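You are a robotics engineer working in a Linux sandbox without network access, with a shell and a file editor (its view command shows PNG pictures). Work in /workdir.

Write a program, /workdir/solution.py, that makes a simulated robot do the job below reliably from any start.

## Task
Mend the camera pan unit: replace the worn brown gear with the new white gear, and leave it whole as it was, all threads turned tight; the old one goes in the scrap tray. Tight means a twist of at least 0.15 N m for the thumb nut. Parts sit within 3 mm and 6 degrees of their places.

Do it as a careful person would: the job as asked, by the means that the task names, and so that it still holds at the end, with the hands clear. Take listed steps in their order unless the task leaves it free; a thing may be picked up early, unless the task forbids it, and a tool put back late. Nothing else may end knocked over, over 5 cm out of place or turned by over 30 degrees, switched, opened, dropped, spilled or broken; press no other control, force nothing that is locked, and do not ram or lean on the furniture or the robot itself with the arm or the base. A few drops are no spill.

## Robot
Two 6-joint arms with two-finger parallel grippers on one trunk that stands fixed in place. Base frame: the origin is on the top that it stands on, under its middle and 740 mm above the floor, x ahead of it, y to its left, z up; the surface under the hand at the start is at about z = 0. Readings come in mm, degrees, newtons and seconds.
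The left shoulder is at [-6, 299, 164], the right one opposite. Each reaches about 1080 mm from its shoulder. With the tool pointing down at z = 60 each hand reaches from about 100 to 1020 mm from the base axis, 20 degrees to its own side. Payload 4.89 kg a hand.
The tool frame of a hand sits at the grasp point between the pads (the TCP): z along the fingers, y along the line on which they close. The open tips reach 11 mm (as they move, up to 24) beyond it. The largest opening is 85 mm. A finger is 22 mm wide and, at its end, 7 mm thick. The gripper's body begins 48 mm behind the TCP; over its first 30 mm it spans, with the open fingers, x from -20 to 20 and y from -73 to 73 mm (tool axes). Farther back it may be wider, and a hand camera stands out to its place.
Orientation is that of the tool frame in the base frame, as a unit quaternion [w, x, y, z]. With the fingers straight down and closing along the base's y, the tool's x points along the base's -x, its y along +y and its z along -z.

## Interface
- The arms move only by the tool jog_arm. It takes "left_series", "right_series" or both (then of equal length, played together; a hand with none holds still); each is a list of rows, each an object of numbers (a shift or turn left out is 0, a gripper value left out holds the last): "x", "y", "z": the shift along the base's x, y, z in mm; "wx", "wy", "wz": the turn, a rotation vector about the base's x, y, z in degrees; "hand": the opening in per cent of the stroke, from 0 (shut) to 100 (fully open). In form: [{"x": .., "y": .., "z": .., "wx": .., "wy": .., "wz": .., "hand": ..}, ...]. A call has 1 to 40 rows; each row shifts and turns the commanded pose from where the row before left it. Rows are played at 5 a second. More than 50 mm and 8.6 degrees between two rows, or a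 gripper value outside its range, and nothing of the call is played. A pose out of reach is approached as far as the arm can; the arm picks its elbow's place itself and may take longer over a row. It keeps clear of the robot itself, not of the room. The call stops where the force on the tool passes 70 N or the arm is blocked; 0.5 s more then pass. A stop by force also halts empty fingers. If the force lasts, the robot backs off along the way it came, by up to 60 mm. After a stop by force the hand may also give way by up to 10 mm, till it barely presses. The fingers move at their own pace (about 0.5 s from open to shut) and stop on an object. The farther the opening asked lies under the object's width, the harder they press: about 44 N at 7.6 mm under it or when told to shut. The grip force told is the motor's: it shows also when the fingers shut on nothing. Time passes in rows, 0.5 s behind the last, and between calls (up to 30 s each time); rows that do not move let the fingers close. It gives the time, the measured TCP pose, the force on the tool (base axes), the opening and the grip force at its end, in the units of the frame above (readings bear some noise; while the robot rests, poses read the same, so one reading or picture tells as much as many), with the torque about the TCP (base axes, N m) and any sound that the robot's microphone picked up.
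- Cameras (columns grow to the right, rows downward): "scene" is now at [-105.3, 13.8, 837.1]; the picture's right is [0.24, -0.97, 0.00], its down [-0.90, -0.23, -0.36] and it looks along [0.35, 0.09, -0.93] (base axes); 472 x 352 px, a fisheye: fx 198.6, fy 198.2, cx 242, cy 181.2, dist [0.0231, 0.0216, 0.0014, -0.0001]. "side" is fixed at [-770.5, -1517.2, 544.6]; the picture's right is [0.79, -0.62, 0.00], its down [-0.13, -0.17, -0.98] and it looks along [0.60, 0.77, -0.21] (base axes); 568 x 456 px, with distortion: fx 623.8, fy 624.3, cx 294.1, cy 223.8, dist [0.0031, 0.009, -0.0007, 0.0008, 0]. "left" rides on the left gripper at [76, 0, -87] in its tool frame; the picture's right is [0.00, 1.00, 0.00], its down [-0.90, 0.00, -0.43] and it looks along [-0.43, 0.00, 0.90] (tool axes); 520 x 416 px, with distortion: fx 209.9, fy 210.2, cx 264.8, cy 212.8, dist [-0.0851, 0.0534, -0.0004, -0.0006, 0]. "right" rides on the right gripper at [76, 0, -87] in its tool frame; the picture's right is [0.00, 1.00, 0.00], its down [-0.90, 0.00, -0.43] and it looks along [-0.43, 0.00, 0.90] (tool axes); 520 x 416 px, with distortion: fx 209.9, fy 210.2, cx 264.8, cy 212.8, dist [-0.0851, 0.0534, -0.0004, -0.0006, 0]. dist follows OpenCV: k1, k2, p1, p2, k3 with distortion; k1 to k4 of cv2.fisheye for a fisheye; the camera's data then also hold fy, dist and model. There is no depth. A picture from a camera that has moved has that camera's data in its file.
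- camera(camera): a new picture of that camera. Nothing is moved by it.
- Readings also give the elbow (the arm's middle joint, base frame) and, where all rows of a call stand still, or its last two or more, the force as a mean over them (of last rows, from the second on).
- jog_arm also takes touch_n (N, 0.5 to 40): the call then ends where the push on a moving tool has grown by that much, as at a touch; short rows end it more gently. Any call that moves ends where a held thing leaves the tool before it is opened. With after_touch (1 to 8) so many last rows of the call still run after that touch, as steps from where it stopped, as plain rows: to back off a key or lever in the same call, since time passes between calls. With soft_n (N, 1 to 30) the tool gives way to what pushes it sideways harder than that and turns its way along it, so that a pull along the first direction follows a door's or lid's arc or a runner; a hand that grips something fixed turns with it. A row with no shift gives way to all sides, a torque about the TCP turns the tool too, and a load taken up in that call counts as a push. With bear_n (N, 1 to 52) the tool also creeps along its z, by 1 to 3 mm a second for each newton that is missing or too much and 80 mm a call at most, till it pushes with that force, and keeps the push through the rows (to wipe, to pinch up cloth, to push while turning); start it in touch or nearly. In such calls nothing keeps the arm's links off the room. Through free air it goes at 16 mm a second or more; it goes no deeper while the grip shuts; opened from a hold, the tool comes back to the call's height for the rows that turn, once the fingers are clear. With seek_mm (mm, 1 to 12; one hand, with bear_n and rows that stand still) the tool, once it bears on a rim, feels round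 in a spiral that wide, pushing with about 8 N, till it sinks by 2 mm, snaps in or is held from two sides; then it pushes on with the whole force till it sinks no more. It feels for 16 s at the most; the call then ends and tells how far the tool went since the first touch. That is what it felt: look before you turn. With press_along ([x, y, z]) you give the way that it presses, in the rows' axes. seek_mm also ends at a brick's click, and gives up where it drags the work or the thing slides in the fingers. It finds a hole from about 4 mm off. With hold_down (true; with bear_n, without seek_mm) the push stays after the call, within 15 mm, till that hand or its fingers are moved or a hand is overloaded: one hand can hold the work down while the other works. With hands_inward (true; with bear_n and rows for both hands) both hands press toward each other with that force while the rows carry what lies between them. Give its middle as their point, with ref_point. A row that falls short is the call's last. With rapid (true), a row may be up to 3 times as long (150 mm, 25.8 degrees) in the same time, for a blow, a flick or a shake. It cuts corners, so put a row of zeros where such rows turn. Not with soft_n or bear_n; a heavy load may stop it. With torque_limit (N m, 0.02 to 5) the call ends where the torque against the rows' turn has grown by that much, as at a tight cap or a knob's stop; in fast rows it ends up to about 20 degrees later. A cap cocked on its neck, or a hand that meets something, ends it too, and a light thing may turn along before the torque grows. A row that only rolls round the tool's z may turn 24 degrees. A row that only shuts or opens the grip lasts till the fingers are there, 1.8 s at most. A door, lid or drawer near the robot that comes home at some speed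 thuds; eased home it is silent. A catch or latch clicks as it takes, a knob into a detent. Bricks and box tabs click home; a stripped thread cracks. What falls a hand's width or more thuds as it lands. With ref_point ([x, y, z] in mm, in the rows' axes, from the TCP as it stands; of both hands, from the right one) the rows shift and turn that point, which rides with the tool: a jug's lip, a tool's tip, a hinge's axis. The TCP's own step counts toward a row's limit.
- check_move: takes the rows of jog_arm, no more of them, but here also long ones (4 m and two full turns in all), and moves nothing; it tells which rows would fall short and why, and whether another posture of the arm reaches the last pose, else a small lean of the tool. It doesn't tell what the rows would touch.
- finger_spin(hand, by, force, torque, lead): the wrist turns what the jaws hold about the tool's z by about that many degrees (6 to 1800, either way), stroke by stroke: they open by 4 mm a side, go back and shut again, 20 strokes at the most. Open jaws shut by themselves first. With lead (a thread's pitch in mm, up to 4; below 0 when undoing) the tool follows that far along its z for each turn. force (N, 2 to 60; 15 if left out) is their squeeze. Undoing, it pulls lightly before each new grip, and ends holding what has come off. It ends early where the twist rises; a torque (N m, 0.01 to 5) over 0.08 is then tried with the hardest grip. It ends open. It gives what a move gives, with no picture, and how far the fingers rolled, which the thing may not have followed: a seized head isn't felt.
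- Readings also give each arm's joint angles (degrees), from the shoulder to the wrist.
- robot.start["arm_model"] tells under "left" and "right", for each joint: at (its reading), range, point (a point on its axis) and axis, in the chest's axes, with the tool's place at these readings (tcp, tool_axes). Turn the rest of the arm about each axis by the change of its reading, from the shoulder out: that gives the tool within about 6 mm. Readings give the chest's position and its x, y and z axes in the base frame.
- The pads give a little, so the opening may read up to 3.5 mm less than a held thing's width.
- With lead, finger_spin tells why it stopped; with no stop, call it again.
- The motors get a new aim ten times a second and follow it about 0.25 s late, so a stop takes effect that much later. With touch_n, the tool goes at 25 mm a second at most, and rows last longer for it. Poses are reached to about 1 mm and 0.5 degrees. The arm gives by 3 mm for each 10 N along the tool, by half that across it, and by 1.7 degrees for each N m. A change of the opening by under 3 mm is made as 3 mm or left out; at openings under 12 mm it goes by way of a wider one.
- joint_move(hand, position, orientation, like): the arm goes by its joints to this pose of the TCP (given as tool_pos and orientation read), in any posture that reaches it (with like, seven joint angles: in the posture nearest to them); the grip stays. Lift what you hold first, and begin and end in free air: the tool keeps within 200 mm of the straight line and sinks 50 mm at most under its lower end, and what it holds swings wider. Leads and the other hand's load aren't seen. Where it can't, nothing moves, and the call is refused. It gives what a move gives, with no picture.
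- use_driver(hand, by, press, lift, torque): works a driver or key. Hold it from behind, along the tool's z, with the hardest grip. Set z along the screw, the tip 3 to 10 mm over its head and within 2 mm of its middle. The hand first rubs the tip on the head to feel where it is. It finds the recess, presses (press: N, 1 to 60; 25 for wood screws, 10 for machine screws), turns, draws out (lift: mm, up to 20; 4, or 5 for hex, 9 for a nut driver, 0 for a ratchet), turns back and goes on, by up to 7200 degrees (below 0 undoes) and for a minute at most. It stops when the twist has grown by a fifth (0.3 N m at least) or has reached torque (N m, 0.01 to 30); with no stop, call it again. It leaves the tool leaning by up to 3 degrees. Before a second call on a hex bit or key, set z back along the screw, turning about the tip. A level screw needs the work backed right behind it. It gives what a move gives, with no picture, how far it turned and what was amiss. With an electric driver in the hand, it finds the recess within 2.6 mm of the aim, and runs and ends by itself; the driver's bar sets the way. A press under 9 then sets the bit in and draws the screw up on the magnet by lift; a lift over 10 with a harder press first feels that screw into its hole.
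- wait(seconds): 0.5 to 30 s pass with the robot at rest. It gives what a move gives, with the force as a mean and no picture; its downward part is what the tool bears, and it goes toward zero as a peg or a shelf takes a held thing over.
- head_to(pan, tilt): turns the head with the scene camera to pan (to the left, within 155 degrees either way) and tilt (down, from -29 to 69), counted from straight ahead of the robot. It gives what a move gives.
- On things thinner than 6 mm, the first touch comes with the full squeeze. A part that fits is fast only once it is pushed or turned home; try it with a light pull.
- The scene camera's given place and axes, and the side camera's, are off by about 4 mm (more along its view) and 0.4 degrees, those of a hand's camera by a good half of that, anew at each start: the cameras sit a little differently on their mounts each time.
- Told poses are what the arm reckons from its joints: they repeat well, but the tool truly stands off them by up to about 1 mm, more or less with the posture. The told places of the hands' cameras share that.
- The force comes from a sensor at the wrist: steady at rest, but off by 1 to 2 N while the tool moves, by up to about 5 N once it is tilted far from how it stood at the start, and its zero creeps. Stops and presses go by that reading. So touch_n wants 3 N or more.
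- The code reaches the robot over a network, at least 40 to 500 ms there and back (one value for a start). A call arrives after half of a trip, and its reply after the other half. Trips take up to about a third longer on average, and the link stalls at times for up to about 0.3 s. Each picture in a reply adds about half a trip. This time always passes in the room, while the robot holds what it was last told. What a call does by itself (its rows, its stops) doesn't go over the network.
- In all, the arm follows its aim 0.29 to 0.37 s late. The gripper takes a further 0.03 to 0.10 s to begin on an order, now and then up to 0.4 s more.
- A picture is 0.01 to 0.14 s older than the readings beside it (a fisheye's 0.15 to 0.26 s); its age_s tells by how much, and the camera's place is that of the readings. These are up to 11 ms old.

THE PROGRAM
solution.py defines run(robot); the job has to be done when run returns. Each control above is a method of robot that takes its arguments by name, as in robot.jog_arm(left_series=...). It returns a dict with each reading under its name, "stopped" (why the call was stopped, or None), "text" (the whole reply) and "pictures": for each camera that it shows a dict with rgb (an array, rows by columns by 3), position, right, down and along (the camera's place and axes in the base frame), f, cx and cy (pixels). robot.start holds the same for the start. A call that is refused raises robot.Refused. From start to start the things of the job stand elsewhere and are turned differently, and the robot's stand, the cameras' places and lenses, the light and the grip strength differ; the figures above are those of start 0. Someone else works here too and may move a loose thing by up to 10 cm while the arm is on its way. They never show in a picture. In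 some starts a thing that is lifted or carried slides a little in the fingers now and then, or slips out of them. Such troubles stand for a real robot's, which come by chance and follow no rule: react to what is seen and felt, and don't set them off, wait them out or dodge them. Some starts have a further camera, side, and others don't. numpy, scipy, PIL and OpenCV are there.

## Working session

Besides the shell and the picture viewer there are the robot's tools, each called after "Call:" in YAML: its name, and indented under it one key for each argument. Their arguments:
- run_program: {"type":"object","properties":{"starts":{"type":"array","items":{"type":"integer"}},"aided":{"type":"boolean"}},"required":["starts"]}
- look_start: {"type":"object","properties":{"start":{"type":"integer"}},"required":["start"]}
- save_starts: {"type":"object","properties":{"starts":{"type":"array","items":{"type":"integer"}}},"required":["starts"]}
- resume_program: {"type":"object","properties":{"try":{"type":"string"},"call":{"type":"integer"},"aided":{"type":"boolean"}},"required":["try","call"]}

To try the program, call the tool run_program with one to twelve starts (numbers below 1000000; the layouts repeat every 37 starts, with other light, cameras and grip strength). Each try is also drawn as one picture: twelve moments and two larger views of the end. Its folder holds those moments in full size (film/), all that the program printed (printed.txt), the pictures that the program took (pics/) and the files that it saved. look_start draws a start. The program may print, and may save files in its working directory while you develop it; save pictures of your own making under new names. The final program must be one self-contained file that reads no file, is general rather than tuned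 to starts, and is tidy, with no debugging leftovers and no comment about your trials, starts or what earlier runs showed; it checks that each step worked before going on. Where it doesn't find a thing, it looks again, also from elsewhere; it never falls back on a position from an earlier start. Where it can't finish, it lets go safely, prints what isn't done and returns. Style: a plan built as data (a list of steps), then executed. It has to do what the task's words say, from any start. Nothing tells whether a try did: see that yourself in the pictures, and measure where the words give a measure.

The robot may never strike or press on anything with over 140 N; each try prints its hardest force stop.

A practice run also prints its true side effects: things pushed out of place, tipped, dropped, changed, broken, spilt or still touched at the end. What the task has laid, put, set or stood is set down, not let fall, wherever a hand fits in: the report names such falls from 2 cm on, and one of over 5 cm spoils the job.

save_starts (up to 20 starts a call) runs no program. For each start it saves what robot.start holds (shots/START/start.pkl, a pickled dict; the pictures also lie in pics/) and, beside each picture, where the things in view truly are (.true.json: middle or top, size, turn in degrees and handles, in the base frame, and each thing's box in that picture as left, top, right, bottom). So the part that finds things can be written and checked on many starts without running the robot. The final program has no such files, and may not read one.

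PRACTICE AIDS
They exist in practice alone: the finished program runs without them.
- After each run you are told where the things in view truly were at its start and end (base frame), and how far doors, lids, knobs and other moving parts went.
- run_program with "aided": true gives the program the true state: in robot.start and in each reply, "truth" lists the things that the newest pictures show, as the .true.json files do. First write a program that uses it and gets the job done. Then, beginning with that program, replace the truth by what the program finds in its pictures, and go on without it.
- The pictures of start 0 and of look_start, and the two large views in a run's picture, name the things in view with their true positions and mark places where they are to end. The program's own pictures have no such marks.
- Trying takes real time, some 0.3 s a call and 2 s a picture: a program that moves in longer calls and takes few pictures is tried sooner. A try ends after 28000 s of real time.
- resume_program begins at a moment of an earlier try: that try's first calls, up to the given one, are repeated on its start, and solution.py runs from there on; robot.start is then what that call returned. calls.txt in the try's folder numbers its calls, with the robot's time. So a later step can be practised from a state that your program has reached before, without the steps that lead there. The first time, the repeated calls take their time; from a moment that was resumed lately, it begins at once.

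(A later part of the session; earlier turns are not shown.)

View /workdir/v/d.png

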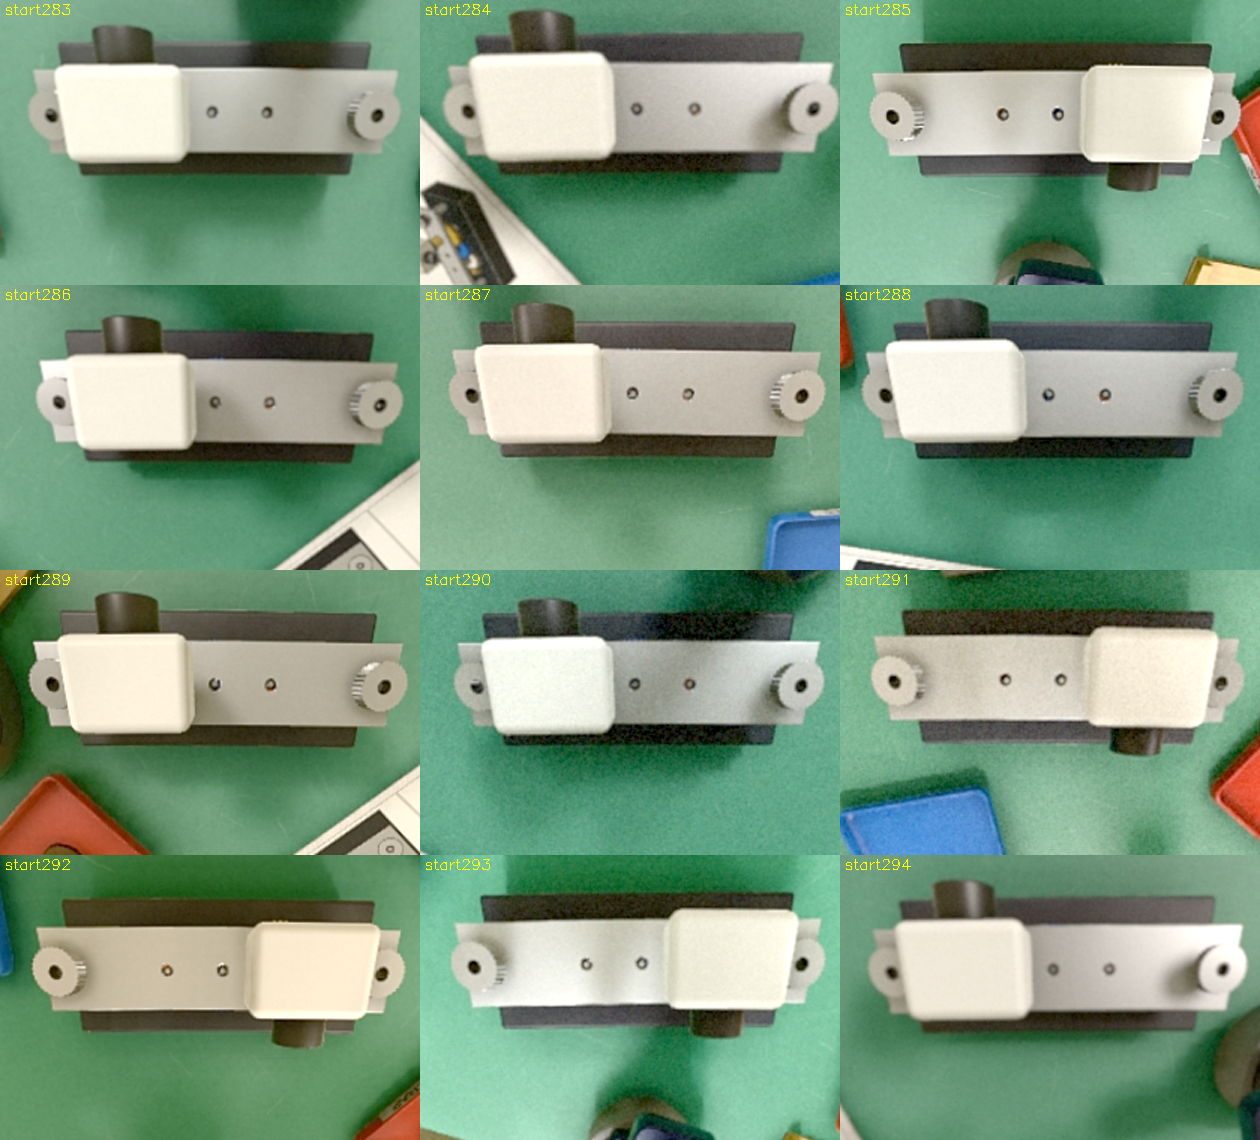

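View /workdir/v/b.png

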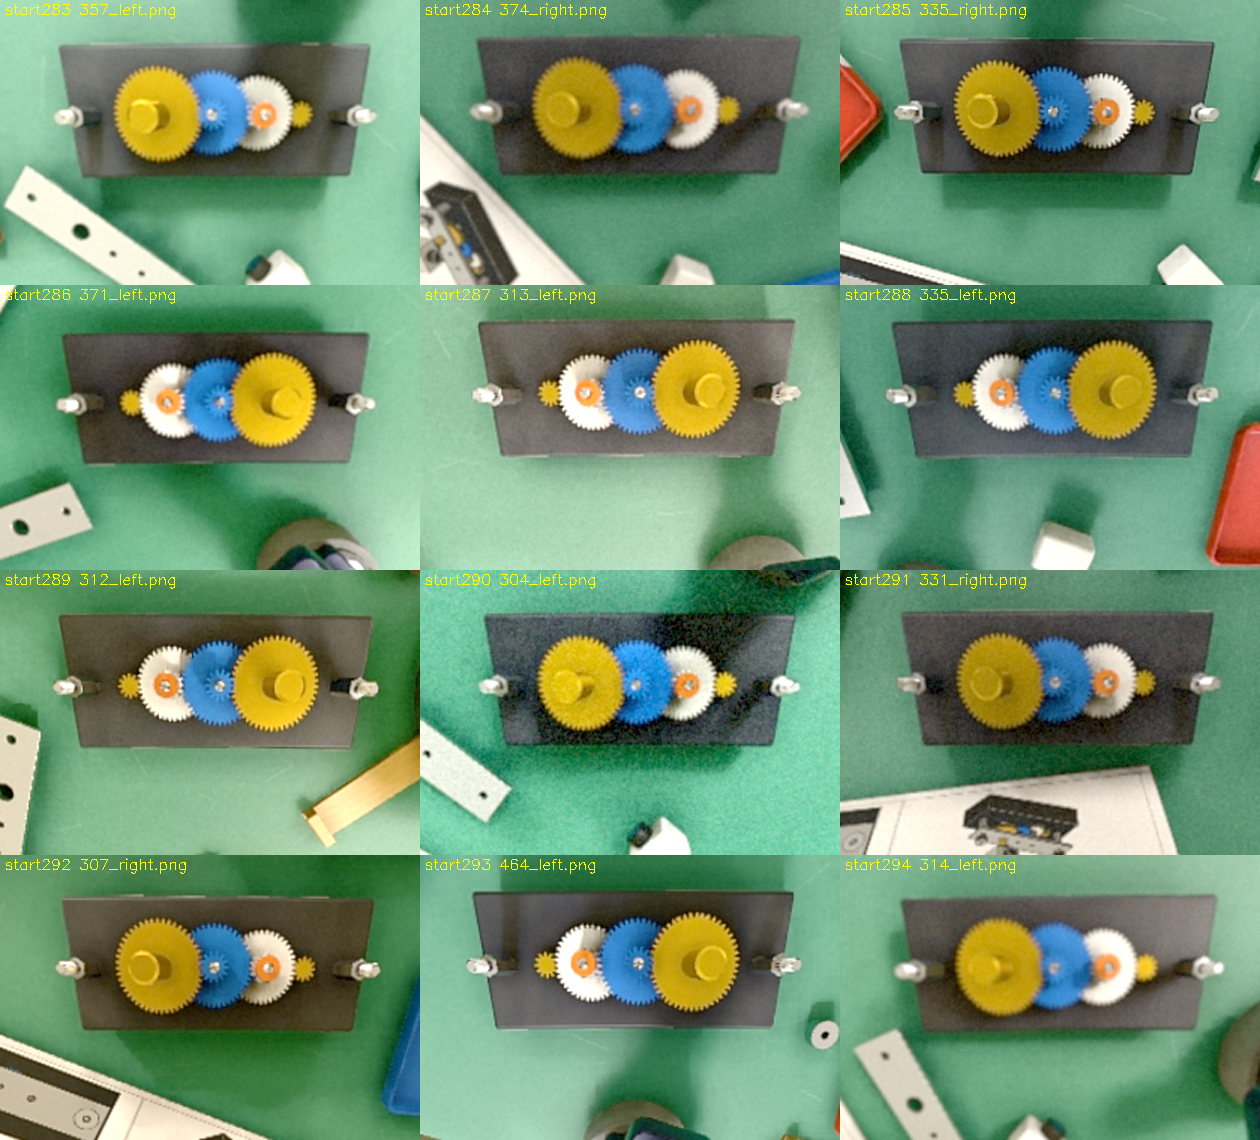

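View /workdir/v/a.png

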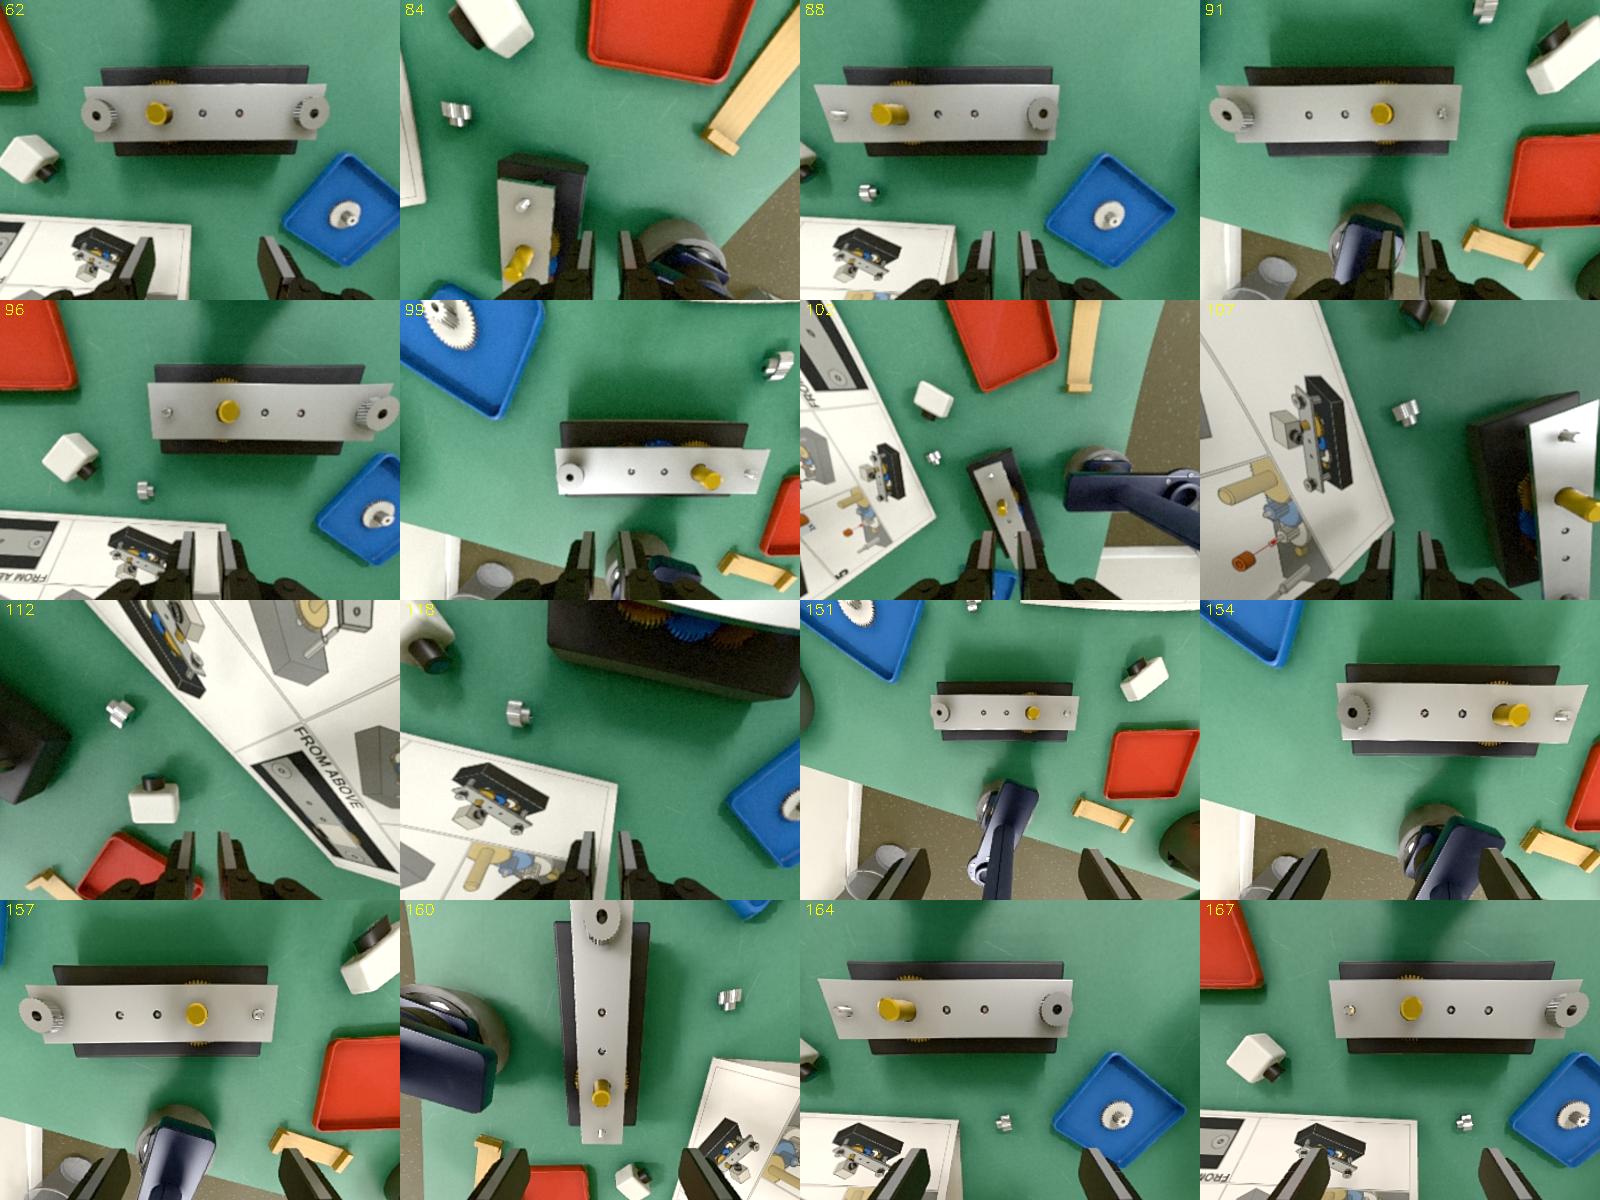

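Call:
run_program:
  starts: [295]

```text
start 295: the program ran to its end; ended at 1424 s after 433 calls; force stops 0; side effects: none; picture: runs/055_start295/film.png
truly, at the start (base frame, mm): pan unit housing middle [171.0, 109.0, 48.0], turned -147.0 degrees; white gear middle [234.0, 355.0, 15.0], turned -109.0 degrees; blue gear middle [170.0, 108.0, 65.0], turned -147.0 degrees; brass output gear middle [144.0, 91.0, 87.0], turned -147.0 degrees; bearing plate middle [171.0, 109.0, 81.0], turned -147.0 degrees; thumb nut middle [237.0, 151.0, 92.0], turned -147.0 degrees; thumb nut middle [106.0, 67.0, 92.0], turned -147.0 degrees; study camera middle [140.0, 96.0, 123.0], turned -147.0 degrees; worn brown gear middle [194.0, 123.0, 57.0], turned -147.0 degrees; pan scrap top [283.0, -325.0, 4.0], turned -97.0 degrees; pan unit leaflet middle [465.0, 85.0, 133.0], turned -89.0 degrees; spares tray middle [234.0, 355.0, 9.0], turned -109.0 degrees
truly, at the end (base frame, mm): pan unit housing middle [171.0, 108.0, 48.0], turned -147.0 degrees; white gear middle [194.0, 122.0, 57.0], turned 34.0 degrees; blue gear middle [169.0, 106.0, 65.0], turned -146.0 degrees; brass output gear middle [144.0, 90.0, 87.0], turned -147.0 degrees; orange spacer middle [193.0, 122.0, 72.0], turned -147.0 degrees; bearing plate middle [172.0, 108.0, 81.0], turned -147.0 degrees; thumb nut middle [237.0, 150.0, 92.0], turned -101.0 degrees; thumb nut middle [106.0, 65.0, 92.0], turned -100.0 degrees; study camera middle [140.0, 95.0, 123.0], turned -147.0 degrees; worn brown gear middle [283.0, -325.0, 15.0], turned -180.0 degrees; pan scrap top [283.0, -325.0, 4.0], turned -97.0 degrees
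The worn gear is in the scrap tray, and the unit is whole again with the new gear in it.
```

View /workdir/runs/055_start295/film.png

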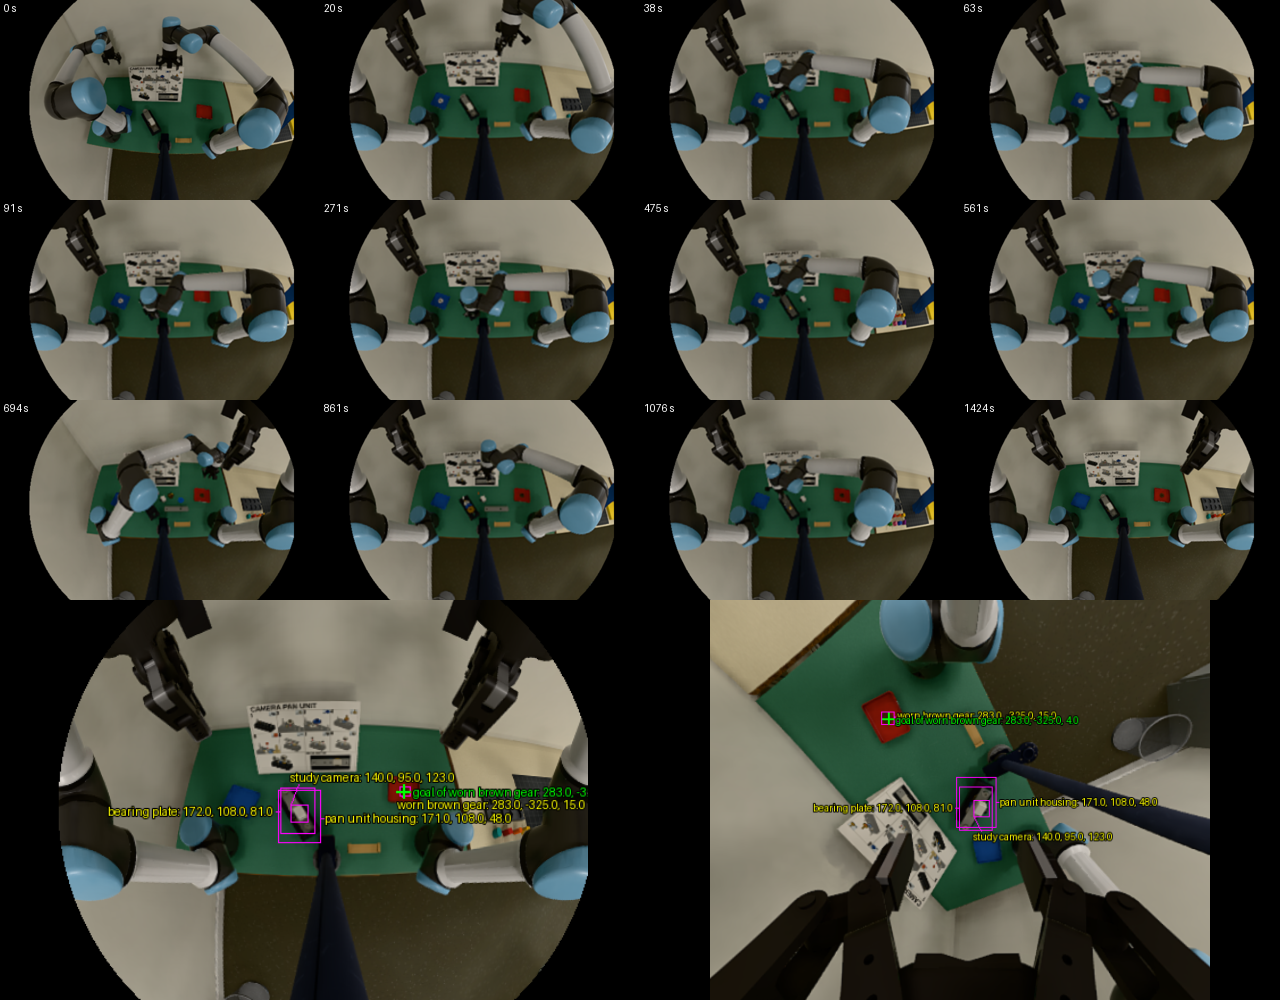

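```bash
cd /workdir && cmp solution.py runs/055_start295/solution.py && cmp solution.py runs/052_start259/solution.py && echo same; for d in runs/05[2-5]_*; do n=$(grep -v "^The worn gear is in" $d/printed.txt | wc -l); [ $n -gt 0 ] && { echo "$d"; grep -v "^The worn gear is in" $d/printed.txt | sed 's/^/    /'; }; done; ls -d runs/05[2-5]_* | wc -l; grep -l "^The worn gear is in" runs/05[2-5]_*/printed.txt | wc -l; grep -nE "open\(|pickle|truth|np\.load|imread|imwrite" solution.py
```

```text
same
runs/052_start261
    put on the brass output gear: the fingers met something on their way down to the brass output gear
    put on the brass output gear: the brass output gear does not go down its pin
runs/052_start264
    take off the thumb nut at the output end: the thumb nut at the output end slipped out of the fingers
runs/052_start267
    take off the study camera: the study camera slipped out of the fingers
runs/052_start270
    put on the new white gear: the fingers did not close on the new white gear
runs/053_start271
    put on the thumb nut at the output end: the fingers did not close on the thumb nut at the output end
runs/053_start272
    put on the thumb nut at the output end: the fingers did not close on the thumb nut at the output end
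runs/053_start279
    put on the thumb nut at the output end: the fingers did not close on the thumb nut at the output end
runs/053_start282
    put on the brass output gear: the fingers did not close on the brass output gear
runs/054_start283
    take off the brass output gear: the brass output gear slipped out of the fingers
runs/054_start284
    scrap the worn brown gear: the right hand has no room or reach
runs/054_start286
    scrap the worn brown gear: the left hand has no room or reach
runs/054_start288
    put on the thumb nut at the motor end: the fingers did not close on the thumb nut at the motor end
runs/054_start289
    put on the study camera: the left hand has no room or reach
    put on the study camera: the right hand has no room or reach
    recover: the study camera slipped out of the fingers
    put on the study camera: the fingers did not close on the study camera
runs/054_start291
    put on the blue gear: the fingers did not close on the blue gear
runs/054_start293
    take off the thumb nut at the output end: the thumb nut at the output end slipped out of the fingers
    take off the thumb nut at the output end: the right hand did not get where it was sent
    put on the thumb nut at the motor end: the fingers did not close on the thumb nut at the motor end
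runs/054_start294
    put on the thumb nut at the motor end: the left hand has no room or reach
37
37
```

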